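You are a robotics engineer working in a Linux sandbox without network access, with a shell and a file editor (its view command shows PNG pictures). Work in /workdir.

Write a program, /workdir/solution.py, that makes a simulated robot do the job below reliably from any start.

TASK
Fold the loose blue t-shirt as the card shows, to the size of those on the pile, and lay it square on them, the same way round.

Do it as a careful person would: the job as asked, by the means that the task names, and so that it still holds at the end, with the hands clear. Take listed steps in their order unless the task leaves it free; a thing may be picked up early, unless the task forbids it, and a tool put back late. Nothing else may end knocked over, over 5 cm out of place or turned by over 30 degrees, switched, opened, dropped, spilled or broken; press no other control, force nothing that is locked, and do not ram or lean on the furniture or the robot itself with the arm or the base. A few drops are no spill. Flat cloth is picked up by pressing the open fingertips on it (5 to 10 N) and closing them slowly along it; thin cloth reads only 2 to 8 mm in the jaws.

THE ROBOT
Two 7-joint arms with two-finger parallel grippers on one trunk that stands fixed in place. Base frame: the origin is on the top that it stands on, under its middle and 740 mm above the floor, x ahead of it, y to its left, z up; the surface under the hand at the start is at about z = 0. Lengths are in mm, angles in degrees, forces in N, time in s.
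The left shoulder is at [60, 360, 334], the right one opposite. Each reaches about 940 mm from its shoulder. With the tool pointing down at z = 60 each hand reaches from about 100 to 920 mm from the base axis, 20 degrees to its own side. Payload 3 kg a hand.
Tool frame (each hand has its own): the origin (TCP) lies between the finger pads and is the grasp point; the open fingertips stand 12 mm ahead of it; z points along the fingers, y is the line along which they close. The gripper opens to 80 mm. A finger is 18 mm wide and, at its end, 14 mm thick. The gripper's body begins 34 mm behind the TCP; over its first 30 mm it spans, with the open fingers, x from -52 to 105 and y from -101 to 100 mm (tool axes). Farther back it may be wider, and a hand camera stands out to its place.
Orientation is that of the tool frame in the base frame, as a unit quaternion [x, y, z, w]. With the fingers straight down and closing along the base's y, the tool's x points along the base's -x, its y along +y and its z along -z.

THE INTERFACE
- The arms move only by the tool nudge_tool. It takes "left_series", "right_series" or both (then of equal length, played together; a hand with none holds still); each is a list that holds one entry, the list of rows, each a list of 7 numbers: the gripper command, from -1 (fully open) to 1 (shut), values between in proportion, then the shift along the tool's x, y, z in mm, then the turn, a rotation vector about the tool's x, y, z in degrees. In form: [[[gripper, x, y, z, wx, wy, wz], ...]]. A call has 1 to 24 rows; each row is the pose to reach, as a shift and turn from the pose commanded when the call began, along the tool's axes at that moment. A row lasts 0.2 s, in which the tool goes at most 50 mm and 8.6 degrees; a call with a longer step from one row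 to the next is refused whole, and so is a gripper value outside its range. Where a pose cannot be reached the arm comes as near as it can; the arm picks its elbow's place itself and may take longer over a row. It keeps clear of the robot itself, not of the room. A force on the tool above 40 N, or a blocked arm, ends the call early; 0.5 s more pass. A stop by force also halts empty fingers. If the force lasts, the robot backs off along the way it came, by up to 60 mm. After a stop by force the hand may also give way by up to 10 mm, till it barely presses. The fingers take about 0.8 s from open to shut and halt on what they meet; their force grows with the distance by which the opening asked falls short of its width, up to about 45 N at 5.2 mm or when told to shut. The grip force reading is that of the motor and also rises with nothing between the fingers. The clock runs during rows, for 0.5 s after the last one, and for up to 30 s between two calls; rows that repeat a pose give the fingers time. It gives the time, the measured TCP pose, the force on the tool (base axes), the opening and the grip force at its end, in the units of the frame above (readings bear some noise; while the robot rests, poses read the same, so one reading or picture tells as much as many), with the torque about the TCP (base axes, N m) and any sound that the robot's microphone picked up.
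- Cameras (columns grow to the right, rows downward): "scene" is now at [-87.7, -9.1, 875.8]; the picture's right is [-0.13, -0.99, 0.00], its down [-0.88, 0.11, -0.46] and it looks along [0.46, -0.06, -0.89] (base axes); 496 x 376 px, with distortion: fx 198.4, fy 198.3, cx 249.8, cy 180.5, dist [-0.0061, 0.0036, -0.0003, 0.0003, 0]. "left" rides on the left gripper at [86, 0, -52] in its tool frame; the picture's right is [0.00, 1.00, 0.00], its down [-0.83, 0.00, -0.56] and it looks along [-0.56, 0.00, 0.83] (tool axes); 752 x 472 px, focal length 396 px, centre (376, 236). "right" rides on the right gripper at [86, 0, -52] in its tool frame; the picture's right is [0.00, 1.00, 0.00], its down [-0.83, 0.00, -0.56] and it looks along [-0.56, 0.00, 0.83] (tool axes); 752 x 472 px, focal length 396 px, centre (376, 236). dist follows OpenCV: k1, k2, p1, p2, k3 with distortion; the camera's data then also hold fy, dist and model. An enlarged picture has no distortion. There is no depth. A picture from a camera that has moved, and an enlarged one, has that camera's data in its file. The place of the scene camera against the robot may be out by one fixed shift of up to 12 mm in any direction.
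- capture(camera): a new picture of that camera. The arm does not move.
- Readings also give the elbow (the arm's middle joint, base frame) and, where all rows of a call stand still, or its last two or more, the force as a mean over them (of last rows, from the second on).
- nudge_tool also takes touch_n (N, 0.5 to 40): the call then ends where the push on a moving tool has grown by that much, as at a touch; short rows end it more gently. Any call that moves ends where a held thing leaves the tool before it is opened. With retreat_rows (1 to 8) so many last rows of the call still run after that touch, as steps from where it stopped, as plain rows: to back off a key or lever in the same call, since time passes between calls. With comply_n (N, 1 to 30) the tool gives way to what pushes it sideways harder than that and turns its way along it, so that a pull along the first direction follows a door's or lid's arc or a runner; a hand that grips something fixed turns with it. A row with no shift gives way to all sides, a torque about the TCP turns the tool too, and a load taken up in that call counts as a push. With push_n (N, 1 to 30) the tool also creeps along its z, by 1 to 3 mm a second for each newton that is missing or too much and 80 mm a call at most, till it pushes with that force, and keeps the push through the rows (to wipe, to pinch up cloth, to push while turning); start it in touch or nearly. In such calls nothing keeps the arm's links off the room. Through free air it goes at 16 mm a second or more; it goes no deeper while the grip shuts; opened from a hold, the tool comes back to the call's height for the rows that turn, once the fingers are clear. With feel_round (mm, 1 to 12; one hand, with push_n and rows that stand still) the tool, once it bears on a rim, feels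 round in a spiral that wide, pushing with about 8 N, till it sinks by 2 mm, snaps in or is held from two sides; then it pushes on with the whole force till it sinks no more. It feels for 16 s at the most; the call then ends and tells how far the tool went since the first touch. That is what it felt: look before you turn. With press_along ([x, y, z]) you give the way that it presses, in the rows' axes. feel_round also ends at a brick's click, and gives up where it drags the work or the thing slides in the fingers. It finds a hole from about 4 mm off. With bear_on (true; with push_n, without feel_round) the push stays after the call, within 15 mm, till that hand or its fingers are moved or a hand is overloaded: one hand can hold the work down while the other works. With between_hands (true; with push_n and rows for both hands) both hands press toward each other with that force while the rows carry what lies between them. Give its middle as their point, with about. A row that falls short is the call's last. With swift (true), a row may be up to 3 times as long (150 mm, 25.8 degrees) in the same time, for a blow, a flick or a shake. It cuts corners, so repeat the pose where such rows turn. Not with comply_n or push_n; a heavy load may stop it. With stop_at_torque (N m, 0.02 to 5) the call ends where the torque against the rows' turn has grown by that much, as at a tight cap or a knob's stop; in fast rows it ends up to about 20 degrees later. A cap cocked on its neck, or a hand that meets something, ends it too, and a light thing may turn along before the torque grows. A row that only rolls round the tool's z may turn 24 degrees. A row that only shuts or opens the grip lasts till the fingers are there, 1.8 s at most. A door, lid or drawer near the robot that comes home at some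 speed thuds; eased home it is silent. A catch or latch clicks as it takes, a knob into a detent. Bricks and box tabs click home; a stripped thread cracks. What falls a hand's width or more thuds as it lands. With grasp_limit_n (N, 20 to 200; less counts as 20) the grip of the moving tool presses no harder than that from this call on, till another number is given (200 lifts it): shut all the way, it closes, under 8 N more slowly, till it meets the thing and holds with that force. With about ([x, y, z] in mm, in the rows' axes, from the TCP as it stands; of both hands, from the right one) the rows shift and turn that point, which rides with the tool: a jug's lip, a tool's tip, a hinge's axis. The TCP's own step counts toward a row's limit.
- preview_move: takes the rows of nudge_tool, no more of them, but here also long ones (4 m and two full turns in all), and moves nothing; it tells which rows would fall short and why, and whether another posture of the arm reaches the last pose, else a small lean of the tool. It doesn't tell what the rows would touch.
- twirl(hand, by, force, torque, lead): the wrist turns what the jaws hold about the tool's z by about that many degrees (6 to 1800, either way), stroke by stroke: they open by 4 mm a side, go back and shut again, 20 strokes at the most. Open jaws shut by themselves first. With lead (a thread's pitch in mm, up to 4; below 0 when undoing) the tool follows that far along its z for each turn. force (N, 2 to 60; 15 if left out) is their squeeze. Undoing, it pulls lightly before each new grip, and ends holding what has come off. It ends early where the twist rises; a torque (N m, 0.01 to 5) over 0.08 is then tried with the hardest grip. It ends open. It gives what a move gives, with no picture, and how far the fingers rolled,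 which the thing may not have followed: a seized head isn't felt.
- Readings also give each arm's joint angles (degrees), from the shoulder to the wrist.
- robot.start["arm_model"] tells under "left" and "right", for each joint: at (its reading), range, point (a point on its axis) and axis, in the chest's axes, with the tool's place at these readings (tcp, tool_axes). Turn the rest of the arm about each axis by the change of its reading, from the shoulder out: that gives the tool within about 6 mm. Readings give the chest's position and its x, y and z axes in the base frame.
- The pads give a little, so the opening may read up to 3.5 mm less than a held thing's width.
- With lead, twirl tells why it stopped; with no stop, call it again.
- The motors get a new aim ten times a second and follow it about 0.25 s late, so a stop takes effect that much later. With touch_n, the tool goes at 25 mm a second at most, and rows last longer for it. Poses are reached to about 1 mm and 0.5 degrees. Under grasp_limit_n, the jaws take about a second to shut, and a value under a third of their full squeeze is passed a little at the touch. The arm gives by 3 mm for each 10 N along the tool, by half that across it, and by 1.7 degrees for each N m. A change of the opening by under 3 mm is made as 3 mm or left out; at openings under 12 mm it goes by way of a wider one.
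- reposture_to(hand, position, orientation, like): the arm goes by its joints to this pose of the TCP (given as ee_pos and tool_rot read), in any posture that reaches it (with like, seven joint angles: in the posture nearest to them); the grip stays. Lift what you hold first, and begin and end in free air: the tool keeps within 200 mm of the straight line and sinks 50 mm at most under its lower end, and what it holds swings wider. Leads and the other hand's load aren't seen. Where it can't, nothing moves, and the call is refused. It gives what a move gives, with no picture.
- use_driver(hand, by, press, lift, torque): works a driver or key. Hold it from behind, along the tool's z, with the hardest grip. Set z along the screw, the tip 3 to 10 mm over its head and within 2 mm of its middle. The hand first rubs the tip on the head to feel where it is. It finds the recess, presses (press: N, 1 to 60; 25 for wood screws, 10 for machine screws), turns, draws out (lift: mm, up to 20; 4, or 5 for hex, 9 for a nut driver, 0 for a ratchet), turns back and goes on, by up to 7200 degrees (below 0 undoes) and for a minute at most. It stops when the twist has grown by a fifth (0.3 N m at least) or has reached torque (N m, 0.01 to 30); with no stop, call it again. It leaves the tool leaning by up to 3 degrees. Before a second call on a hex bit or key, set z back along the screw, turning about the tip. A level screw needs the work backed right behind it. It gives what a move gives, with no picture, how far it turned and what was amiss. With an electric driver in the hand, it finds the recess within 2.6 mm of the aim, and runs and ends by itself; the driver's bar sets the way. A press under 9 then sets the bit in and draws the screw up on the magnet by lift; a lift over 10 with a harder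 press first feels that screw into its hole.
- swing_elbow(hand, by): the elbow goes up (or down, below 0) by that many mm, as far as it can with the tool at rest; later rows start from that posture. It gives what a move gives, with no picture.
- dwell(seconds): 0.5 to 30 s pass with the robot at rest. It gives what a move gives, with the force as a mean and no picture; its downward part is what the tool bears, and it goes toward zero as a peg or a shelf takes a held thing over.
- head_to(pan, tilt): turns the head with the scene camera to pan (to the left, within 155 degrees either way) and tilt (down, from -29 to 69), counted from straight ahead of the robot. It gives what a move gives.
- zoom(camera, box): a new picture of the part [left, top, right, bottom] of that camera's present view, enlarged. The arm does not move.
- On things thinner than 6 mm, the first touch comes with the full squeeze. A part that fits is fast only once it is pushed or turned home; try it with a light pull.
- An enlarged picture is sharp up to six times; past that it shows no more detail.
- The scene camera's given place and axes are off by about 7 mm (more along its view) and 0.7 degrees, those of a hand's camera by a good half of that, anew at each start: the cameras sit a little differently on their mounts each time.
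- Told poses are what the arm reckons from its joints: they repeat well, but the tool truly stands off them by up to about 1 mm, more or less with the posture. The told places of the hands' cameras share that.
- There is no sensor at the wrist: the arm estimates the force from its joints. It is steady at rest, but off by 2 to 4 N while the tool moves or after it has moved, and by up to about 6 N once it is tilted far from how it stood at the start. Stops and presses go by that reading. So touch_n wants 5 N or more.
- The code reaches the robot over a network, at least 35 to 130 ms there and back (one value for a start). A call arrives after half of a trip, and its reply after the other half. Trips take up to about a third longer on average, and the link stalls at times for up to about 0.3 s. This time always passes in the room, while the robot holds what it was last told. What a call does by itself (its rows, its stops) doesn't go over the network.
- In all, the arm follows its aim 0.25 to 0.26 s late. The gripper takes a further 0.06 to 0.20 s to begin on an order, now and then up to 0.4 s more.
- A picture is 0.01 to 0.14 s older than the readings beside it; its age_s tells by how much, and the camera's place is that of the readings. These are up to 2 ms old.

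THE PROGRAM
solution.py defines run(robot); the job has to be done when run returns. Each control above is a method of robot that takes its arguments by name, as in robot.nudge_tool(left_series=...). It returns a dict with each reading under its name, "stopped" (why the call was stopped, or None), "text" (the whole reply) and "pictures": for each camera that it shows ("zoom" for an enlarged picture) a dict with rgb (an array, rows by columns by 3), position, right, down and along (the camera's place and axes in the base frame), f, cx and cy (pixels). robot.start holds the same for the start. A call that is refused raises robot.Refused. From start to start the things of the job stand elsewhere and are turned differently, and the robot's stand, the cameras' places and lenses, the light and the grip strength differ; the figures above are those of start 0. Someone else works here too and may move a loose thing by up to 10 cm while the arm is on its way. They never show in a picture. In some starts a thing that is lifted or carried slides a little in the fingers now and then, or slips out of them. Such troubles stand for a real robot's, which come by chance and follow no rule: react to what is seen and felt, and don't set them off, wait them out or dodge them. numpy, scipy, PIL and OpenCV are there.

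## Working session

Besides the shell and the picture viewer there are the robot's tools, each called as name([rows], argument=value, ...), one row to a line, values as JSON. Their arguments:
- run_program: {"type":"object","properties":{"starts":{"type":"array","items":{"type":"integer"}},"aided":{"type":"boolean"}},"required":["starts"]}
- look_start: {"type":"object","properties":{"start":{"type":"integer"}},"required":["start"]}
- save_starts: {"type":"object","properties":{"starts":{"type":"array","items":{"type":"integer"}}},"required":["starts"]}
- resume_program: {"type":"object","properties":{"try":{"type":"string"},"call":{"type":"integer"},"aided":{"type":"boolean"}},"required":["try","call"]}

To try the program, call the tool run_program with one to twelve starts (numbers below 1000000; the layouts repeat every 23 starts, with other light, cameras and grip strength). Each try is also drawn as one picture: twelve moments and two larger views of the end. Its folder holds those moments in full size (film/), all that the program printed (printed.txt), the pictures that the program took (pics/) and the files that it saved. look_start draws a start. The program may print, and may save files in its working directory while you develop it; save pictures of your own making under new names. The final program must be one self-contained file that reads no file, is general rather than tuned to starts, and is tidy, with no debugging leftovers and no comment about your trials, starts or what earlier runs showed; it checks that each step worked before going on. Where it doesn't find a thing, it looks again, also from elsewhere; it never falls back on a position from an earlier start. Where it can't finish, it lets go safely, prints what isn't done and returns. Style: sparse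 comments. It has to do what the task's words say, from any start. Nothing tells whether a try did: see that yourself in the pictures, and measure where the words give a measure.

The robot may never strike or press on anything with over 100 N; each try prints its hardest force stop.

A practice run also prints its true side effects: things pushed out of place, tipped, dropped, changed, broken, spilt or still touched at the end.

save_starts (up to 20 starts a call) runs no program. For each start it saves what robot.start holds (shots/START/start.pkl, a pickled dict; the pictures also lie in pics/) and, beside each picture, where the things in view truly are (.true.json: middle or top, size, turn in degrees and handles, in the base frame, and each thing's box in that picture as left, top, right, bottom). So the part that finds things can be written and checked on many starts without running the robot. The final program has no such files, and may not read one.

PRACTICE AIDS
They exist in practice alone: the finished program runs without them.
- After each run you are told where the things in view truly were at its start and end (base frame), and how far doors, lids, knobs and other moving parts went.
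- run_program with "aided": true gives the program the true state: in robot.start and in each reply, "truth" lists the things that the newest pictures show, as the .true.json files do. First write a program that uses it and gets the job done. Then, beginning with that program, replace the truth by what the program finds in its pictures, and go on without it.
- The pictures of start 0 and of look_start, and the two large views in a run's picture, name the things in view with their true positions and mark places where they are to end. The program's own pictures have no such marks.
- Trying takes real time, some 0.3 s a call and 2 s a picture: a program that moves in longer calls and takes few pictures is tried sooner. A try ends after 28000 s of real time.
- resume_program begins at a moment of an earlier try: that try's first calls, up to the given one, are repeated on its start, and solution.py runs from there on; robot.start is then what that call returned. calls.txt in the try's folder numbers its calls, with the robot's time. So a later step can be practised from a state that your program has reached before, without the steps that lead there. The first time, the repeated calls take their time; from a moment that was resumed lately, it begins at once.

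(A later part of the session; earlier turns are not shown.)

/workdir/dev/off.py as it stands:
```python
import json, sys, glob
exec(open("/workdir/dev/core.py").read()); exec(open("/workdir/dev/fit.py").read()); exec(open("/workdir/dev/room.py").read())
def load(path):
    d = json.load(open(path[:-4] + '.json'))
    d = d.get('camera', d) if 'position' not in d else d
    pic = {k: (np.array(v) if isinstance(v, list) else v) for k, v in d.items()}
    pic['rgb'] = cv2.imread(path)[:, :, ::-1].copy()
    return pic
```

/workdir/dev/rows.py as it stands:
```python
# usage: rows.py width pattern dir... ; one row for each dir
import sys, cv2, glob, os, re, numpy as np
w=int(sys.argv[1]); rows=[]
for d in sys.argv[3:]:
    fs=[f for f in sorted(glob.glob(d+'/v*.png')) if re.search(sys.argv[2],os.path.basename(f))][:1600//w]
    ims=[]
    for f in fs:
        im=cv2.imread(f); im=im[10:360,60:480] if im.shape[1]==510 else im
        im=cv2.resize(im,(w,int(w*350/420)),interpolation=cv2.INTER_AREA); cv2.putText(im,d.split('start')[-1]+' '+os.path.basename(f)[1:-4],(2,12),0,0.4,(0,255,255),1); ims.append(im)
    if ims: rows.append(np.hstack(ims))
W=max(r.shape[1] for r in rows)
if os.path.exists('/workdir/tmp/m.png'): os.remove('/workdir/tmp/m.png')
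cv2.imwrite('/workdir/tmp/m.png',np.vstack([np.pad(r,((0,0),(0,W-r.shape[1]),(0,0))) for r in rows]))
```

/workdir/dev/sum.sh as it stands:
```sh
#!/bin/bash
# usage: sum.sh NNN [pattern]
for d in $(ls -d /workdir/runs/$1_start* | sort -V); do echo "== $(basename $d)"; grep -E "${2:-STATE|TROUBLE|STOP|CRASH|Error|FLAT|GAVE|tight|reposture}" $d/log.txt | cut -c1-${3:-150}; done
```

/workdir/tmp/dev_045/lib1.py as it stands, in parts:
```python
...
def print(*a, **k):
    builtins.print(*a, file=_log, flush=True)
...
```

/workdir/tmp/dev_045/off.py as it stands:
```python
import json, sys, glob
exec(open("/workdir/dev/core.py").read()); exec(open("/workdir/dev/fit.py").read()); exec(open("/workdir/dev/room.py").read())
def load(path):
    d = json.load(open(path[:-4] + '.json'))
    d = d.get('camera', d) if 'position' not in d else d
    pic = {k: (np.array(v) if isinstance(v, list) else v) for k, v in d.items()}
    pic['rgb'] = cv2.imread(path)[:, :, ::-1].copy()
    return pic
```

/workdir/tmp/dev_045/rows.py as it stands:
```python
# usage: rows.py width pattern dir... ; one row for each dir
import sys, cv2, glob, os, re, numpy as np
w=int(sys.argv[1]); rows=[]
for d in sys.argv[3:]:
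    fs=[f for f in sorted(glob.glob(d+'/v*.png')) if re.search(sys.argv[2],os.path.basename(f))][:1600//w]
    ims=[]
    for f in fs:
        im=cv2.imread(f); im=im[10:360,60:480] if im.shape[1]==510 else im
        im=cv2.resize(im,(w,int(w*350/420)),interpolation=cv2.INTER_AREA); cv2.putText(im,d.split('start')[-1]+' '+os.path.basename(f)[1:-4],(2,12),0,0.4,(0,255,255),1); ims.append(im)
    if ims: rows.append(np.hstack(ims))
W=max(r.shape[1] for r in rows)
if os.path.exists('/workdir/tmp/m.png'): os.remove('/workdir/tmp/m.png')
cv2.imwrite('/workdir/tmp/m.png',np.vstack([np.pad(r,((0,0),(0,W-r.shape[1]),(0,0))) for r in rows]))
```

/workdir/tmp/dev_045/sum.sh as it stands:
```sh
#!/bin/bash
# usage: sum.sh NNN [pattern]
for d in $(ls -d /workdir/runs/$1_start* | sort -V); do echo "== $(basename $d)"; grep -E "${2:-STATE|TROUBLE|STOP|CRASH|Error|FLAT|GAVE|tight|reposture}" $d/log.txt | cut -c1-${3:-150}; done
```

run_program(starts=[0,3,15,21,1,4,13,19,2,5,14,20], aided=true)

```text
start 0: the program ran to its end; ended at 207 s after 98 calls; force stops 0; side effects: none; picture: runs/046_start0/film.png
truly, at the start (base frame, mm): blue t-shirt middle [185.0, -132.0, 26.0], its own corners (two of the hem, then the upper outer ends) [[127.0, -147.0, 6.0], [159.0, -104.0, 2.0], [190.0, -166.0, 1.0], [203.0, 13.0, 7.0]], the middle of its top edge [229.0, -99.0, 2.0], 21% lying open; folding card middle [467.0, -567.0, 133.0], turned -100.0 degrees; folded blue t-shirt middle [20.0, -588.0, 10.0], turned -93.0 degrees
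truly, at the end (base frame, mm): blue t-shirt middle [467.0, 41.0, 6.0], its own corners (two of the hem, then the upper outer ends) [[404.0, -27.0, 10.0], [596.0, -209.0, 2.0], [231.0, -66.0, 4.0], [599.0, 293.0, 8.0]], the middle of its top edge [337.0, 186.0, 2.0], 72% lying open

start 3: the program ran to its end; ended at 186 s after 86 calls; force stops 0; side effects: none; picture: runs/046_start3/film.png
truly, at the start (base frame, mm): blue t-shirt middle [170.0, -114.0, 26.0], its own corners (two of the hem, then the upper outer ends) [[118.0, -143.0, 6.0], [140.0, -94.0, 2.0], [184.0, -147.0, 1.0], [155.0, 31.0, 7.0]], the middle of its top edge [207.0, -72.0, 2.0], 20% lying open; folding card middle [517.0, -724.0, 133.0], turned -96.0 degrees
truly, at the end (base frame, mm): blue t-shirt middle [421.0, 10.0, 5.0], its own corners (two of the hem, then the upper outer ends) [[610.0, -162.0, 7.0], [598.0, 168.0, 6.0], [297.0, 246.0, 10.0], [310.0, -238.0, 15.0]], the middle of its top edge [209.0, 21.0, 2.0], 85% lying open

start 15: the program ran to its end; ended at 208 s after 102 calls; force stops 0; side effects: none; picture: runs/046_start15/film.png
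truly, at the start (base frame, mm): blue t-shirt middle [178.0, -96.0, 26.0], its own corners (two of the hem, then the upper outer ends) [[120.0, -112.0, 6.0], [152.0, -69.0, 2.0], [183.0, -131.0, 1.0], [195.0, 49.0, 7.0]], the middle of its top edge [222.0, -64.0, 2.0], 20% lying open; folding card middle [440.0, -700.0, 133.0], turned -107.0 degrees; folded blue t-shirt middle [104.0, -620.0, 52.0], turned -81.0 degrees; folded blue t-shirt middle [117.0, -614.0, 31.0], turned -80.0 degrees; folded blue t-shirt middle [110.0, -610.0, 10.0], turned -83.0 degrees
truly, at the end (base frame, mm): blue t-shirt middle [459.0, 19.0, 8.0], its own corners (two of the hem, then the upper outer ends) [[590.0, -250.0, 12.0], [348.0, -33.0, 20.0], [603.0, 263.0, 19.0], [252.0, -97.0, 1.0]], the middle of its top edge [361.0, 167.0, 2.0], 59% lying open

start 21: the program ran to its end; ended at 182 s after 89 calls; force stops 1, the hardest at 40 N; side effects: none; picture: runs/046_start21/film.png
truly, at the start (base frame, mm): blue t-shirt middle [200.0, -131.0, 26.0], its own corners (two of the hem, then the upper outer ends) [[151.0, -164.0, 6.0], [167.0, -113.0, 2.0], [216.0, -162.0, 1.0], [171.0, 12.0, 7.0]], the middle of its top edge [232.0, -86.0, 2.0], 20% lying open; folding card middle [569.0, -498.0, 133.0], turned -81.0 degrees; folded blue t-shirt middle [159.0, -588.0, 52.0], turned -108.0 degrees
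truly, at the end (base frame, mm): blue t-shirt middle [548.0, 110.0, 6.0], its own corners (two of the hem, then the upper outer ends) [[616.0, -161.0, 2.0], [401.0, -117.0, 7.0], [365.0, 270.0, 7.0], [470.0, 183.0, 16.0]], the middle of its top edge [649.0, 306.0, 2.0], 66% lying open; folding card middle [574.0, -513.0, 133.0], turned -82.0 degrees

start 1: the program ran to its end; ended at 172 s after 80 calls; force stops 0; side effects: none; picture: runs/046_start1/film.png
truly, at the start (base frame, mm): blue t-shirt middle [180.0, -105.0, 26.0], its own corners (two of the hem, then the upper outer ends) [[121.0, -112.0, 6.0], [159.0, -74.0, 2.0], [181.0, -140.0, 1.0], [219.0, 36.0, 7.0]], the middle of its top edge [229.0, -79.0, 2.0], 20% lying open; folding card middle [557.0, -654.0, 133.0], turned -104.0 degrees; folded blue t-shirt middle [181.0, -579.0, 52.0], turned -71.0 degrees
truly, at the end (base frame, mm): blue t-shirt middle [411.0, 1.0, 4.0], its own corners (two of the hem, then the upper outer ends) [[666.0, 148.0, 12.0], [649.0, -159.0, 15.0], [278.0, -168.0, 1.0], [313.0, 170.0, 4.0]], the middle of its top edge [189.0, 10.0, 5.0], 92% lying open

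start 4: the program ran to its end; ended at 145 s after 75 calls; force stops 1, the hardest at 40 N; side effects: none; picture: runs/046_start4/film.png
truly, at the start (base frame, mm): blue t-shirt middle [244.0, -152.0, 26.0], its own corners (two of the hem, then the upper outer ends) [[192.0, -182.0, 6.0], [212.0, -132.0, 2.0], [258.0, -184.0, 1.0], [223.0, -8.0, 7.0]], the middle of its top edge [278.0, -109.0, 2.0], 21% lying open; folding card middle [510.0, -578.0, 133.0], turned -101.0 degrees; folded blue t-shirt middle [178.0, -621.0, 52.0], turned -86.0 degrees
truly, at the end (base frame, mm): blue t-shirt middle [405.0, -6.0, 5.0], its own corners (two of the hem, then the upper outer ends) [[648.0, 143.0, 11.0], [650.0, -140.0, 20.0], [277.0, -166.0, 1.0], [248.0, 169.0, 11.0]], the middle of its top edge [184.0, -8.0, 6.0], 89% lying open

start 13: the program ran to its end; ended at 145 s after 71 calls; force stops 0; side effects: none; picture: runs/046_start13/film.png
truly, at the start (base frame, mm): blue t-shirt middle [163.0, -51.0, 26.0], its own corners (two of the hem, then the upper outer ends) [[119.0, -91.0, 6.0], [128.0, -38.0, 2.0], [184.0, -79.0, 1.0], [113.0, 86.0, 7.0]], the middle of its top edge [188.0, -1.0, 2.0], 20% lying open; folding card middle [488.0, -672.0, 133.0], turned -98.0 degrees
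truly, at the end (base frame, mm): blue t-shirt middle [414.0, -10.0, 4.0], its own corners (two of the hem, then the upper outer ends) [[652.0, 147.0, 10.0], [661.0, -156.0, 19.0], [286.0, -157.0, 1.0], [261.0, 184.0, 13.0]], the middle of its top edge [194.0, -15.0, 8.0], 90% lying open

start 19: the program ran to its end; ended at 186 s after 89 calls; force stops 0; side effects: none; picture: runs/046_start19/film.png
truly, at the start (base frame, mm): blue t-shirt middle [181.0, -107.0, 26.0], its own corners (two of the hem, then the upper outer ends) [[121.0, -110.0, 6.0], [162.0, -75.0, 2.0], [178.0, -142.0, 1.0], [229.0, 31.0, 7.0]], the middle of its top edge [231.0, -85.0, 2.0], 20% lying open; folding card middle [572.0, -538.0, 133.0], turned -95.0 degrees; folded blue t-shirt middle [155.0, -707.0, 52.0], turned -71.0 degrees; folded blue t-shirt middle [166.0, -704.0, 31.0], turned -70.0 degrees
truly, at the end (base frame, mm): blue t-shirt middle [416.0, 18.0, 5.0], its own corners (two of the hem, then the upper outer ends) [[656.0, 142.0, 10.0], [648.0, -149.0, 15.0], [275.0, -221.0, 7.0], [282.0, 197.0, 17.0]], the middle of its top edge [190.0, 36.0, 5.0], 90% lying open; folding card middle [572.0, -538.0, 133.0], turned -95.0 degrees

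start 2: the program ran to its end; ended at 186 s after 86 calls; force stops 0; side effects: none; picture: runs/046_start2/film.png
truly, at the start (base frame, mm): blue t-shirt middle [162.0, -129.0, 26.0], its own corners (two of the hem, then the upper outer ends) [[120.0, -173.0, 6.0], [126.0, -119.0, 2.0], [184.0, -156.0, 1.0], [101.0, 4.0, 7.0]], the middle of its top edge [183.0, -78.0, 2.0], 20% lying open; folding card middle [561.0, -699.0, 133.0], turned -85.0 degrees; folded blue t-shirt middle [196.0, -602.0, 52.0], turned -115.0 degrees; folded blue t-shirt middle [203.0, -606.0, 31.0], turned -114.0 degrees; folded blue t-shirt middle [200.0, -597.0, 10.0], turned -116.0 degrees
truly, at the end (base frame, mm): blue t-shirt middle [447.0, 13.0, 5.0], its own corners (two of the hem, then the upper outer ends) [[657.0, 166.0, 21.0], [666.0, -149.0, 19.0], [306.0, -141.0, 1.0], [308.0, 200.0, 12.0]], the middle of its top edge [224.0, 23.0, 4.0], 86% lying open

start 5: the program ran to its end; ended at 157 s after 72 calls; force stops 0; side effects: none; picture: runs/046_start5/film.png
truly, at the start (base frame, mm): blue t-shirt middle [238.0, -140.0, 26.0], its own corners (two of the hem, then the upper outer ends) [[182.0, -161.0, 6.0], [211.0, -115.0, 2.0], [247.0, -174.0, 1.0], [243.0, 6.0, 7.0]], the middle of its top edge [280.0, -104.0, 2.0], 20% lying open; folded blue t-shirt middle [164.0, -570.0, 52.0], turned -72.0 degrees; folded blue t-shirt middle [175.0, -566.0, 31.0], turned -71.0 degrees; folding card middle [504.0, -673.0, 133.0], turned -81.0 degrees
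truly, at the end (base frame, mm): blue t-shirt middle [414.0, -20.0, 4.0], its own corners (two of the hem, then the upper outer ends) [[656.0, 163.0, 21.0], [660.0, -166.0, 17.0], [304.0, -277.0, 6.0], [254.0, 176.0, 17.0]], the middle of its top edge [192.0, -33.0, 2.0], 95% lying open

start 14: the program ran to its end; ended at 172 s after 87 calls; force stops 0; side effects: none; picture: runs/046_start14/film.png
truly, at the start (base frame, mm): blue t-shirt middle [190.0, -53.0, 26.0], its own corners (two of the hem, then the upper outer ends) [[131.0, -60.0, 6.0], [169.0, -22.0, 2.0], [190.0, -88.0, 1.0], [230.0, 88.0, 7.0]], the middle of its top edge [239.0, -27.0, 2.0], 21% lying open; folding card middle [530.0, -482.0, 133.0], turned -78.0 degrees; folded blue t-shirt middle [185.0, -584.0, 52.0], turned -77.0 degrees
truly, at the end (base frame, mm): blue t-shirt middle [398.0, 20.0, 5.0], its own corners (two of the hem, then the upper outer ends) [[650.0, 191.0, 6.0], [646.0, -117.0, 16.0], [276.0, -201.0, 7.0], [264.0, 203.0, 1.0]], the middle of its top edge [180.0, 9.0, 7.0], 92% lying open; folding card middle [523.0, -484.0, 133.0], turned -76.0 degrees

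start 20: the program ran to its end; ended at 113 s after 56 calls; force stops 0; side effects: none; picture: runs/046_start20/film.png
truly, at the start (base frame, mm): blue t-shirt middle [128.0, -94.0, 26.0], its own corners (two of the hem, then the upper outer ends) [[70.0, -106.0, 6.0], [104.0, -65.0, 2.0], [132.0, -128.0, 1.0], [154.0, 50.0, 7.0]], the middle of its top edge [175.0, -63.0, 2.0], 20% lying open; folding card middle [499.0, -607.0, 133.0], turned -106.0 degrees; folded blue t-shirt middle [167.0, -591.0, 52.0], turned -93.0 degrees
truly, at the end (base frame, mm): blue t-shirt middle [439.0, -7.0, 6.0], its own corners (two of the hem, then the upper outer ends) [[655.0, 155.0, 12.0], [678.0, -158.0, 24.0], [308.0, -209.0, 21.0], [280.0, 168.0, 11.0]], the middle of its top edge [225.0, -16.0, 5.0], 87% lying open
```

```bash
cd /workdir; dev/sum.sh 046 "variant|STATE|TROUBLE|STOP|CRASH|FLAT|tight|  flat|SHORT" 110 | sed 's/ sleeves/ sl/; s/stopped in row//' ; python dev/rows.py 260 "_s[1-9]" runs/046_start{0,3,15,21,1,4}
```

```text
== 046_start0
variant [0]
5.4 STATE 0 area 0.21 up True hem None sl False
57.4 STATE 1 area 0.81 up True hem 179.97 sl True
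93.0 STATE 2 area 0.79 up False hem None sl False
137.7 STATE 3 area 0.75 up True hem None sl False
194.3 STATE 4 area 0.75 up False hem None sl True
204.2 TROUBLE the cloth is not in the fingers
== 046_start1
variant [1]
5.7 STATE 0 area 0.21 up True hem None sl False
55.0 STATE 1 area 0.74 up False hem None sl True
83.8 STATE 2 area 0.78 up True hem 181.29 sl False
111.3 STATE 3 area 1.03 up False hem -1.48 sl False
  flat 16.08 3.57 12.41 -16.53 -1.58
143.4 STATE 4 area 0.97 up False hem -2.14 sl False
  flat 15.51 3.1 9.22 -12.89 -0.86
== 046_start2
variant [2]
5.2 STATE 0 area 0.21 up True hem None sl False
56.4 STATE 1 area 0.62 up True hem None sl False
98.5 STATE 2 area 0.73 up False hem None sl True
123.7 STATE 3 area 0.77 up False hem 181.15 sl False
154.0 STATE 4 area 0.93 up False hem -1.87 sl False
  flat 22.13 3.31 20.77 12.99 -5.17
== 046_start3
variant [0]
5.6 STATE 0 area 0.2 up True hem None sl False
62.2 STATE 1 area 0.75 up False hem None sl True
78.2 SHORT right [244.3, -123.2, 89.7, -42.1, 24.0, -0.1] aim [243.6, -123.5, 100.0, -42.1, 24.0, 0.0] [163.3,
79.0 SHORT left [577.5, 250.1, 106.1, -41.2, -0.1, -0.0] aim [225.0, 259.9, 420.0, 0.0, 0.0, 0.0] [26.4, 19.4,
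79.0 SHORT right [245.3, -123.4, 90.7, -41.7, 24.1, -0.1] aim [225.0, -240.0, 420.0, 0.0, 0.0, 0.0] [163.6, 27
79.0 TROUBLE a move fell short
80.0 SHORT left [577.3, 249.9, 130.7, -41.3, -0.1, -0.0] aim [577.5, 250.1, 156.1, -41.2, -0.1, 0.0] [26.9, 16
80.0 SHORT right [245.3, -123.4, 90.7, -41.8, 24.1, -0.1] aim [245.3, -123.4, 140.7, -41.7, 24.1, 0.0] [163.6,
80.8 SHORT left [577.6, 249.9, 131.1, -41.3, -0.1, -0.0] aim [388.0, 70.0, 620.0, 0.0, -27.0, 0.0] [26.9, 16.1
80.8 SHORT right [246.3, -123.3, 91.6, -41.7, 24.1, -0.1] aim [360.0, -420.0, 430.0, 0.0, 0.0, 0.0] [163.8, 28
89.7 STATE 2 area 0.63 up False hem None sl True
133.4 STATE 3 area 0.67 up True hem None sl True
159.6 STATE 4 area 0.73 up False hem 179.73 sl False
== 046_start4
variant [1]
5.3 STATE 0 area 0.21 up True hem None sl False
49.4 STATE 1 area 0.65 up False hem None sl True
73.2 STATE 2 area 0.77 up False hem 178.31 sl False
84.3 STOP  1 (left hand): the force on the tool passed its limit at 40 N (the readings are from 
84.3 SHORT left [360.5, 189.0, 14.9, -136.8, 0.1, 0.5] aim [358.5, 189.0, 70.0, -136.7, 0.0, 0.0] [29.8, 18.8,
84.3 SHORT right [354.9, -123.0, 14.4, 133.0, 0.0, -0.4] aim [355.0, -125.5, 70.0, 133.3, 0.0, 0.0] [23.7, 21.
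84.3 TROUBLE a move fell short
90.0 STATE 3 area 0.76 up False hem 178.79 sl False
117.1 STATE 4 area 0.97 up False hem -1.08 sl False
  flat 20.06 4.52 -9.64 -11.71 3.65
== 046_start5
variant [2]
5.7 STATE 0 area 0.2 up True hem None sl False
52.6 STATE 1 area 0.59 up False hem None sl True
79.0 STATE 2 area 0.74 up True hem 175.75 sl False
112.4 STATE 3 area 0.94 up False hem -1.84 sl True
  flat 14.0 1.93 3.26 11.22 0.81
148.5 STATE 4 area 0.98 up False hem 3.81 sl True
  flat 13.05 1.85 3.71 -9.34 0.26
FLAT
156.7 SHORT right [270.1, 182.7, 242.8, 3.2, -0.2, -0.3] aim [269.0, 193.5, 100.0, 3.4, 0.0, 0.0] [33.1, 14.4,
== 046_start13
variant [1]
5.9 STATE 0 area 0.21 up True hem None sl False
52.5 STATE 1 area 0.83 up False hem None sl True
78.1 STATE 2 area 0.77 up False hem 177.28 sl False
105.8 STATE 3 area 0.97 up False hem -1.11 sl False
  flat 19.63 3.82 30.04 -15.44 -4.87
138.0 STATE 4 area 0.98 up False hem 0.44 sl False
  flat 13.53 1.55 1.86 -19.51 -0.03
FLAT
145.4 SHORT right [284.8, 108.1, 269.8, 0.1, 0.2, -0.3] aim [271.6, 206.9, 100.0, 0.2, 0.0, 0.0] [-30.2, -45.2
== 046_start14
variant [2]
5.6 STATE 0 area 0.2 up True hem None sl False
49.6 STATE 1 area 0.53 up False hem None sl False
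94.3 STATE 2 area 0.7 up False hem None sl True
118.7 STATE 3 area 0.73 up False hem 178.75 sl False
144.7 STATE 4 area 0.96 up False hem -3.45 sl False
  flat 25.11 1.59 -32.5 -6.84 3.64
== 046_start15
variant [0]
5.8 STATE 0 area 0.21 up True hem None sl False
58.5 STATE 1 area 0.76 up False hem None sl True
85.3 STATE 2 area 0.76 up True hem 179.65 sl False
113.5 STATE 3 area 0.86 up False hem None sl False
164.3 STATE 4 area 0.57 up False hem None sl False
== 046_start19
variant [1]
5.8 STATE 0 area 0.21 up True hem None sl False
51.2 STATE 1 area 0.51 up False hem None sl False
97.5 STATE 2 area 0.74 up False hem None sl True
125.3 STATE 3 area 0.75 up False hem 180.29 sl False
154.1 STATE 4 area 0.94 up False hem -6.22 sl True
  flat 18.5 2.61 4.61 -7.31 -1.13
== 046_start20
variant [2]
5.4 STATE 0 area 0.2 up True hem None sl False
53.8 STATE 1 area 0.73 up False hem None sl True
78.3 STATE 2 area 0.74 up False hem 178.6 sl False
105.2 STATE 3 area 0.91 up False hem 3.08 sl True
  flat 13.09 2.45 -7.35 1.85 3.15
FLAT
113.3 SHORT right [303.2, 146.5, 255.1, 3.7, -0.1, 0.1] aim [297.9, 193.2, 100.0, 4.0, 0.0, 0.0] [-40.2, -50.2
== 046_start21
variant [0]
5.7 STATE 0 area 0.2 up True hem None sl False
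53.6 STATE 1 area 0.77 up True hem 179.09 sl False
86.1 STATE 2 area 0.88 up False hem -4.93 sl True
  flat 12.98 2.64 -8.65 37.66 3.59
94.0 STOP  3 (right hand): the force on the tool passed its limit at 40 N (the readings are from
119.4 STATE 3 area 0.91 up False hem -1.02 sl False
  flat 16.25 2.67 -9.8 26.08 1.46
128.3 TROUBLE the cloth is not in the fingers
134.9 STATE 4 area 0.9 up False hem -1.4 sl False
  flat 16.55 4.92 -9.76 26.68 1.91
```

View /workdir/tmp/m.png

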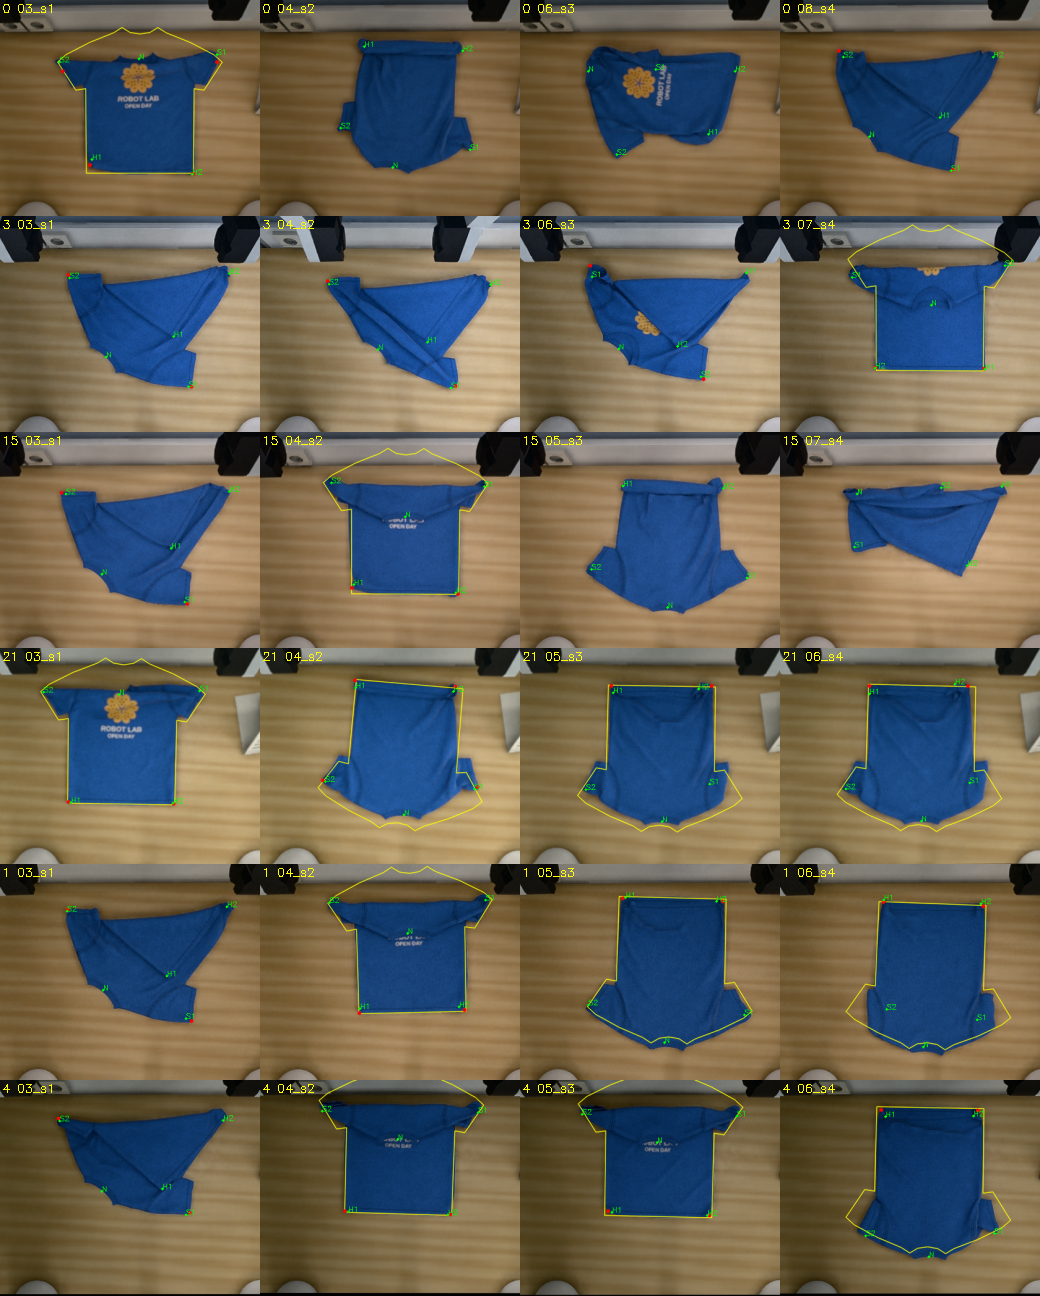

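```bash
cd /workdir; python dev/big.py 4 130 740 -310 330 0.62 3 runs/046_start1/k05_s3.pkl runs/046_start4/k06_s4.pkl runs/046_start13/k05_s3.pkl runs/046_start19/k07_s4.pkl runs/046_start2/k07_s4.pkl runs/046_start5/k05_s3.pkl runs/046_start14/k07_s4.pkl runs/046_start20/k05_s3.pkl runs/046_start1/k06_s4.pkl runs/046_start13/k06_s4.pkl runs/046_start5/k06_s4.pkl runs/046_start21/k04_s2.pkl; for k in 5 13 20; do tail -5 runs/046_start$k/log.txt | cut -c1-420; tail -1 runs/046_start$k/trace.txt; done
```

```text
  hem 182.99 [5.0, 95.5, 170.1] [-24.1, -15.7]
  take left [641.9, 159.4] [3.4, 0.0] 32.18
  take right [269.0, 193.5] [3.4, 0.0] 56.0
156.7 SHORT right [270.1, 182.7, 242.8, 3.2, -0.2, -0.3] aim [269.0, 193.5, 100.0, 3.4, 0.0, 0.0] [33.1, 14.4, 37.3, 117.1, -11.0, 52.1, 73.2] 
GAVE UP a move fell short
156.7 w806 n18 {} r [270.1, 182.7, 242.8] e[1.0, -11.0, 143.0, -0.0, -0.0, -0.0] q[33, 14, 37, 117, -11, 52, 73] w35.7 g0.0 F[0.8, -0.2, -0.6]
  hem 179.94 [9.5, 97.6, 172.8] [-27.9, -17.0]
  take left [651.9, 141.7] [0.2, 0.0] 32.1
  take right [271.6, 206.9] [0.2, 0.0] 56.0
145.4 SHORT right [284.8, 108.1, 269.8, 0.1, 0.2, -0.3] aim [271.6, 206.9, 100.0, 0.2, 0.0, 0.0] [-30.2, -45.2, 84.7, 125.3, 48.7, 69.2, 30.2] 
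GAVE UP a move fell short
145.4 w739 n18 {} r [284.8, 108.1, 269.8] e[13.0, -99.0, 170.0, -0.0, 0.0, -0.0] q[-30, -45, 85, 125, 49, 69, 30] w35.7 g0.0 F[0.3, 0.0, 0.3]
  hem 182.89 [9.1, 91.5, 167.7] [-16.7, -27.0]
  take left [657.8, 149.3] [4.0, 0.0] 18.23
  take right [297.9, 193.2] [4.0, 0.0] 56.0
113.3 SHORT right [303.2, 146.5, 255.1, 3.7, -0.1, 0.1] aim [297.9, 193.2, 100.0, 4.0, 0.0, 0.0] [-40.2, -50.2, 91.4, 117.2, 54.0, 72.1, 25.3] 
GAVE UP a move fell short
113.3 w603 n18 {} r [303.2, 146.5, 255.1] e[5.0, -47.0, 155.0, -0.0, -0.0, 0.0] q[-40, -50, 91, 117, 54, 72, 25] w35.7 g0.0 F[-1.2, -0.3, 0.3]
```

View /workdir/tmp/m.png

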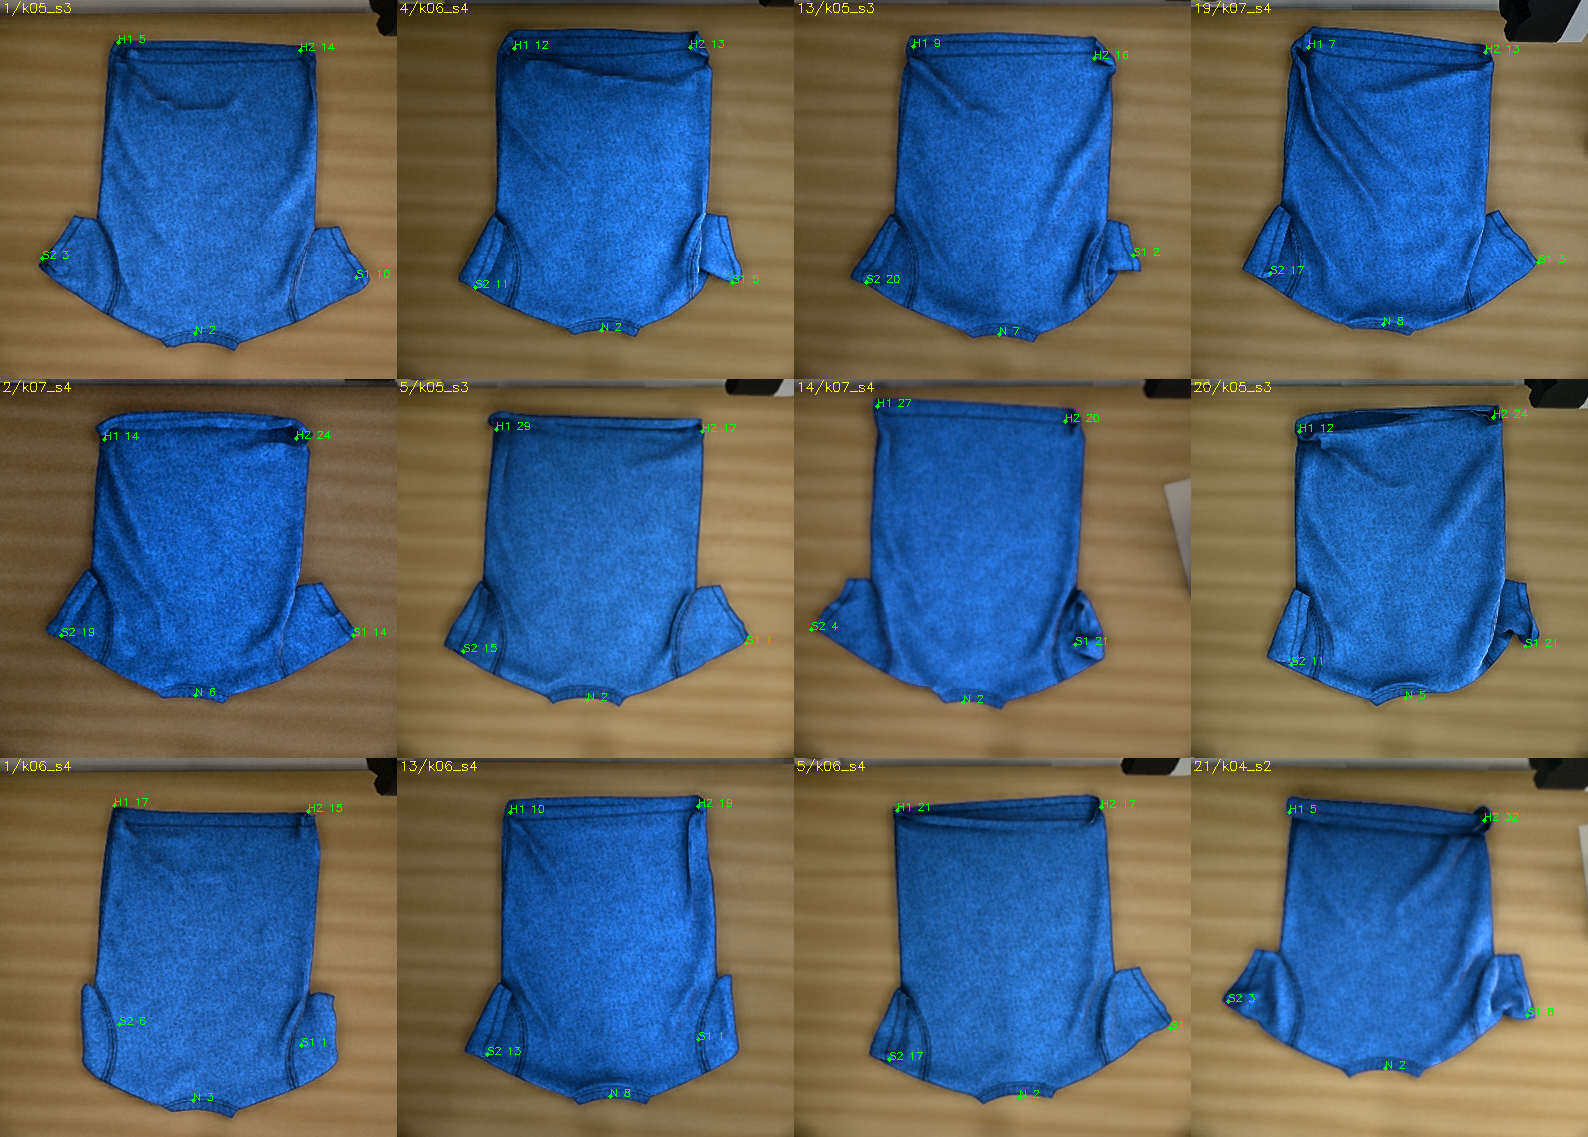

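```bash
cd /workdir; python - <<'E'
import cv2,glob,numpy as np
ims=[cv2.imread(sorted(glob.glob(f'runs/046_start{k}/film/*.png'))[-1]) for k in (5,13,20)]
print(ims[0].shape, sorted(glob.glob('runs/046_start5/film/*.png'))[-3:])
cv2.imwrite('tmp/m.png',np.hstack([cv2.resize(i,(530,int(530*i.shape[0]/i.shape[1])),interpolation=cv2.INTER_AREA) for i in ims]))
E
for k in 5 13 20; do tail -4 runs/046_start$k/trace.txt | sed 's/ e\[[^]]*\]//g; s/ F\[[^]]*\]//g'; done; grep -h "^[0-9.]* w" runs/021_start*/trace.txt | head -3; grep -n "" runs/046_start3/trace.txt | sed -n 22,29p | sed 's/ e\[[^]]*\]//g; s/ F\[[^]]*\]//g'
```

```text
(400, 640, 3) ['runs/046_start5/film/09_126s.png', 'runs/046_start5/film/10_143s.png', 'runs/046_start5/film/11_157s.png']
144.7 w790 n3 {} l [650.4, 162.3, 72.4] q[12, 35, 6, 111, -7, 34, 23] w26.4 g0.1 | r [650.5, -161.9, 66.6] q[20, 35, -2, 110, 2, 34, 17] w25.8 g0.1
148.5 w796 n16 {} l [431.9, 70.0, 621.8] q[16, 9, 16, 62, 15, 131, 41] w79.5 g0.0 | r [360.2, -421.3, 428.8] q[10, -49, -16, 145, -12, 83, 1] w80.1 g0.1
153.3 w802 n13 {} l [641.2, 159.7, 104.5] q[12, 30, 7, 113, -6, 37, 26] w35.7 g0.0
156.7 w806 n18 {} r [270.1, 182.7, 242.8] q[33, 14, 37, 117, -11, 52, 73] w35.7 g0.0
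134.2 w724 n3 {} l [651.4, 148.7, 67.9] q[30, 36, -10, 109, 10, 35, 13] w25.8 g0.0 | r [652.2, -148.7, 68.6] q[-12, 42, 33, 107, -34, 41, 41] w26.2 g0.0
138.0 w728 n16 {} l [447.6, 71.5, 619.8] q[34, 12, -6, 57, 18, 133, 38] w80.2 g0.1 | r [359.3, -419.4, 429.7] q[-31, -49, 14, 145, 10, 83, -23] w79.8 g0.0
142.5 w734 n13 {} l [651.5, 142.5, 100.1] q[30, 33, -10, 109, 9, 39, 15] w35.7 g0.1
145.4 w739 n18 {} r [284.8, 108.1, 269.8] q[-30, -45, 85, 125, 49, 69, 30] w35.7 g0.0
101.4 w589 n3 {} l [651.4, 156.6, 69.2] q[2, 35, 17, 124, 12, 1, -38] w26.4 g0.1 | r [651.8, -156.7, 69.6] q[-14, 39, 26, 121, -41, 4, 5] w26.1 g0.0
105.2 w595 n16 {} l [439.9, 70.1, 620.1] q[21, 11, 11, 59, 16, 132, 40] w80.0 g0.1 | r [359.9, -419.5, 430.1] q[-41, -51, 21, 144, 16, 85, -29] w80.0 g0.1
110.0 w600 n13 {} l [658.1, 149.5, 100.7] q[18, 33, 2, 108, -1, 39, 24] w35.4 g0.1
113.3 w603 n18 {} r [303.2, 146.5, 255.1] q[-40, -50, 91, 117, 54, 72, 25] w35.7 g0.0
201.1 w98 n15 {} l [431.2, 70.0, 620.0] e[-0.8, 0.0, 0.0] q[11, 9, 22, 63, 15, 130, 41] w80.2 g0.0 F[0.3, 0.4, 0.7] | r [380.5, -398.1, 422.0] e[0.5, 1.9, 2.0] q[-3, -44, -3, 144, -2, 79, -4] w80.2 g0.1 F[2.0, 0.2, 0.3]
206.1 w104 n15 {} l [207.7, 65.8, 100.7] e[-0.6, -0.4, 0.7] q[27, -5, 40, 168, 11, 16, -35] w39.9 g0.2 F[0.2, -1.1, 0.0] | r [212.2, -84.1, 103.1] e[0.2, 1.8, 3.1] q[36, -7, 28, 168, 2, 24, -27] w39.9 g0.2 F[2.0, -0.9, -0.6]
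208.3 w109 n2 {} l [219.8, 65.5, 37.5] e[-0.0, -0.5, 0.4] q[28, 14, 26, 163, -19, 7, -20] w39.9 g0.2 F[2.3, -0.9, -1.4] | r [225.2, -84.9, 40.5] e[-0.3, 1.3, 2.5] q[32, 11, 22, 163, -14, 15, -21] w39.9 g0.1 F[0.4, -1.0, -1.8]
22:66.9 w402 n14 {} l [579.6, 250.3, 100.4] q[27, 20, -14, 131, 10, 29, -37] w40.0 g0.0 | r [238.3, -128.3, 99.6] q[80, -5, -41, 167, 58, 39, 28] w39.6 g0.0
23:69.7 w406 n8 {} l [582.3, 249.4, 36.3] q[24, 30, -10, 129, 14, 22, -40] w40.0 g0.0 | r [243.5, -123.2, 38.2] q[136, 28, -57, 167, 18, 10, 103] w39.6 g0.0
24:71.3 w412 n3 {'touch_n': 16} l [582.3, 249.6, 14.8] q[23, 33, -9, 128, 15, 20, -41] w40.0 g0.0 | r [243.4, -123.0, 16.8] q[127, 32, -47, 165, 26, 6, 98] w39.6 g0.0
25:77.1 w451 n2 {} l [582.3, 249.2, 14.8] q[23, 33, -9, 128, 15, 20, -41] w2.6 g40.6 | r [243.6, -122.9, 16.9] q[127, 32, -47, 165, 26, 7, 98] w3.3 g10.0
26:78.2 w459 n2 {} l [581.8, 249.2, 99.9] q[26, 21, -13, 130, 10, 30, -37] w2.6 g40.8 | r [244.3, -123.2, 89.7] q[163, 27, -86, 170, 17, 21, 100] w3.0 g8.6
27:79.0 w464 n17 {} l [577.5, 250.1, 106.1] q[26, 19, -14, 131, 9, 30, -36] w2.6 g40.4 | r [245.3, -123.4, 90.7] q[164, 27, -87, 170, 17, 21, 100] w3.0 g8.5
28:80.0 w473 n3 {} l [577.3, 249.9, 130.7] q[27, 16, -14, 132, 7, 33, -34] w40.3 g0.0 | r [245.3, -123.4, 90.7] q[164, 28, -86, 170, 19, 21, 99] w40.0 g0.1
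29:80.8 w476 n15 {} l [577.6, 249.9, 131.1] q[27, 16, -14, 132, 7, 33, -34] w40.3 g0.0 | r [246.3, -123.3, 91.6] q[164, 28, -87, 170, 19, 21, 98] w40.0 g0.0
```

View /workdir/tmp/m.png

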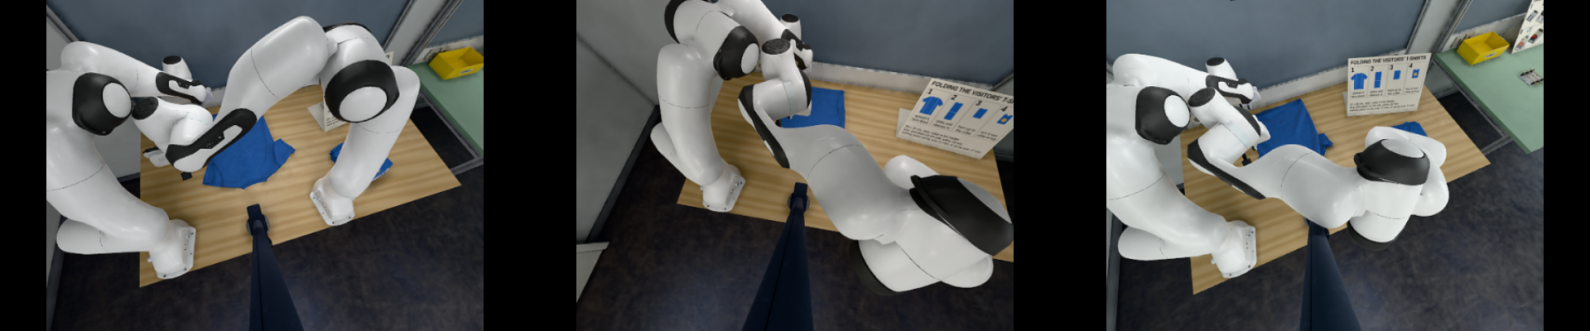

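```bash
cd /workdir; grep -E "^(7[89]|8[0-4])\." runs/046_start4/trace.txt | cut -c1-290; grep -A8 -m1 "^HEM" runs/046_start4/log.txt | cut -c1-200; echo; grep -E "^(8[6-9]|9[0-6])\." runs/046_start21/trace.txt | cut -c1-290; grep -A14 "STATE 2" runs/046_start21/log.txt | cut -c1-200; grep -h room runs/046_start{21,14}/log.txt; grep -h pinch runs/046_start*/log.txt | grep -oE "\], [0-9.]+, -?[0-9.]+\)" | tr -d '],)' | awk '{print int($2/3)*3}' | sort -n | uniq -c
```

```text
79.0 w448 n21 {} l [365.2, 196.5, 97.8] e[-0.0, 1.0, -2.0, -0.0, 0.0, -0.0] q[33, -1, -5, 166, 0, 16, -109] w39.9 g0.1 F[-2.8, 1.4, 0.8] | r [356.9, -123.0, 100.0] e[-0.0, 1.0, 0.0, -0.0, 0.0, -0.0] q[7, 3, 31, 160, -3, 18, -92] w39.9 g0.1 F[1.5, -0.2, 0.3]
80.3 w452 n2 {} l [358.1, 190.0, 32.5] e[-0.0, 1.0, -2.0, -0.0, 0.0, -0.0] q[32, 14, 0, 163, 6, 3, -111] w39.9 g0.1 F[-1.5, 1.5, 0.6] | r [354.6, -124.4, 34.7] e[-0.0, 1.0, -0.0, -0.0, 0.0, -0.0] q[17, 17, 14, 156, -30, 8, -72] w39.9 g0.0 F[-0.6, -0.1, 0.0]
81.8 w458 n3 {'touch_n': 16} l [359.3, 189.9, 14.3] e[1.0, 1.0, 2.0, 0.0, 0.0, 0.0] q[30, 19, 1, 162, 5, -2, -111] w39.5 g0.1 F[-4.6, 3.3, 14.6] | r [354.6, -124.6, 14.3] e[-0.0, 1.0, 2.0, -0.0, 0.0, -0.0] q[23, 22, 7, 155, -35, 4, -68] w39.9 g0.0 F[1.1, 0.1, 6.1]
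83.6 w471 n2 {} l [359.6, 189.3, 15.2] e[1.0, 0.0, 2.0, -0.0, 0.0, 0.0] q[30, 19, 1, 162, 5, -1, -111] w2.8 g31.3 F[-0.2, 0.5, 4.1] | r [354.9, -123.3, 14.3] e[-0.0, 2.0, 2.0, -0.0, -0.0, -0.0] q[24, 22, 7, 155, -35, 4, -68] w3.1 g31.3 F[2.2, 1.7, 4.1]
84.3 w476 n2 {} l [360.5, 189.0, 14.9] e[2.0, 0.0, -55.0, -0.0, 0.0, 0.0] q[30, 19, 1, 162, 5, -1, -111] w2.8 g30.6 F[-0.6, 2.5, 2.7] | r [354.9, -123.0, 14.4] e[-0.0, 2.0, -56.0, -0.0, 0.0, -0.0] q[24, 22, 7, 155, -35, 4, -68] w3.1 g30.8 F[1.0, 0.0, 2.5]
HEM [[346.3, -133.9], [355.1, 206.3]]
  take left [365.4, 195.4] [-136.7, 0.0] 38.09
  take right [357.2, -123.6] [133.3, 0.0] 56.0
  fine left [-4.0, -2.0] [-6.9, -6.4]
  take left [358.5, 189.0] [-136.7, 0.0] 35.18
  fine right [-4.0, 2.0] [-2.2, -1.9]
  take right [355.0, -125.5] [133.3, 0.0] 56.0
  pinch 83.6 {'left': ([359.6, 189.3, 15.2], 2.8, 4.1), 'right': ([354.9, -123.3, 14.3], 3.1, 4.1)}
84.3 STOP stopped in row 1 (left hand): the force on the tool passed its limit at 40 N (the readings are from after the stop); the

86.1 w526 n17 {} l [436.9, 70.7, 619.8] e[-1.0, 1.0, -0.0, -0.0, 0.0, -0.0] q[21, 10, 11, 61, 16, 131, 40] w79.8 g0.0 F[0.6, 1.5, -1.5] | r [360.8, -420.9, 429.1] e[1.0, -1.0, -1.0, -0.0, -0.0, -0.0] q[-38, -50, 19, 144, 14, 84, -27] w79.5 g0.1 F[0.8, 0.8, -0.3]
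90.9 w532 n14 {} l [657.5, 163.7, 99.3] e[-1.0, 0.0, -1.0, -0.0, -0.0, -0.0] q[16, 32, 2, 109, -1, 38, 15] w36.3 g0.0 F[-0.6, 0.8, -0.1] | r [640.2, -138.7, 97.9] e[-0.0, -1.0, -2.0, -0.0, -0.0, -0.0] q[-20, 42, 43, 109, -40, 46, 50] w36.2 g0.1 F[0.2, -0.2, -0.9]
92.4 w538 n2 {} l [665.4, 166.3, 36.7] e[-1.0, 1.0, 0.0, -0.0, -0.0, -0.0] q[20, 39, -2, 114, -5, 15, 20] w36.3 g0.0 F[1.1, -0.1, 1.3] | r [666.9, -128.1, 34.4] e[-0.0, -2.0, -2.0, -0.0, -0.0, 0.0] q[-9, 47, 30, 106, -55, 30, 62] w36.2 g0.0 F[0.3, 0.4, 0.5]
94.0 w549 n3 {'touch_n': 16} l [667.1, 165.7, 19.1] e[1.0, -0.0, 5.0, -0.0, -0.0, -0.0] q[20, 42, -2, 113, -5, 14, 20] w36.2 g0.2 F[-0.1, 0.1, 5.2] | r [667.3, -127.8, 14.2] e[0.0, -1.0, -0.0, -0.0, -0.0, 0.0] q[-8, 50, 29, 105, -58, 29, 64] w36.2 g0.2 F[0.3, -0.3, 0.5]
94.8 w555 n1 {'touch_n': 12} l [667.1, 165.5, 18.1] e[1.0, -0.0, 4.0, 0.0, 0.0, -0.0] q[20, 42, -2, 113, -5, 13, 20] w36.2 g0.0 F[-1.4, 1.1, 11.5]
95.6 w559 n1 {'touch_n': 12} r [666.5, -126.4, 14.4] e[-1.0, 0.0, -0.0, 0.0, 0.0, 0.0] q[-8, 50, 29, 105, -58, 29, 64] w36.2 g0.0 F[0.5, -0.3, 0.1]
86.1 STATE 2 area 0.88 up False hem -4.93 sleeves True
   truth [[652, 171, 5], [640, -144, 32], [325, -212, 8], [347, 270, 3], [240, 17, 2]] open 0.84 top 43.0
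  flat 12.98 2.64 -8.65 37.66 3.59
HEM [[675.0, 174.4], [655.1, -150.8]]
  take left [658.6, 163.4] [-3.5, 0.0] 15.46
  take right [640.5, -137.9] [-3.5, 0.0] 29.31
  fine left [8.0, 4.0] [7.9, 2.3]
  take left [666.5, 165.7] [-3.5, 12.0] 19.84
  fine right [16.0, 4.0] [26.5, 11.3]
  take right [667.0, -126.6] [-3.5, 12.0] 19.29
94.0 STOP stopped in row 3 (right hand): the force on the tool passed its limit at 40 N (the readings are from after the stop); th
  pinch 97.0 {'left': ([667.1, 164.2, 18.4], 2.9, 9.7), 'right': ([666.5, -126.4, 14.6], 2.4, 0.2)}
  span 298.32
  hem -1.02 [6.9, 9.3, 12.6] [46.7, 31.5]
  hem -30.29 [43.6, 107.5, 169.0] [-76.2, -131.9]
room 728.0 [444.6, -303.2] 9.27
room 730.0 [396.4, -292.5] 11.9
      1 -3
     17 0
     59 3
     27 6
      8 9
```

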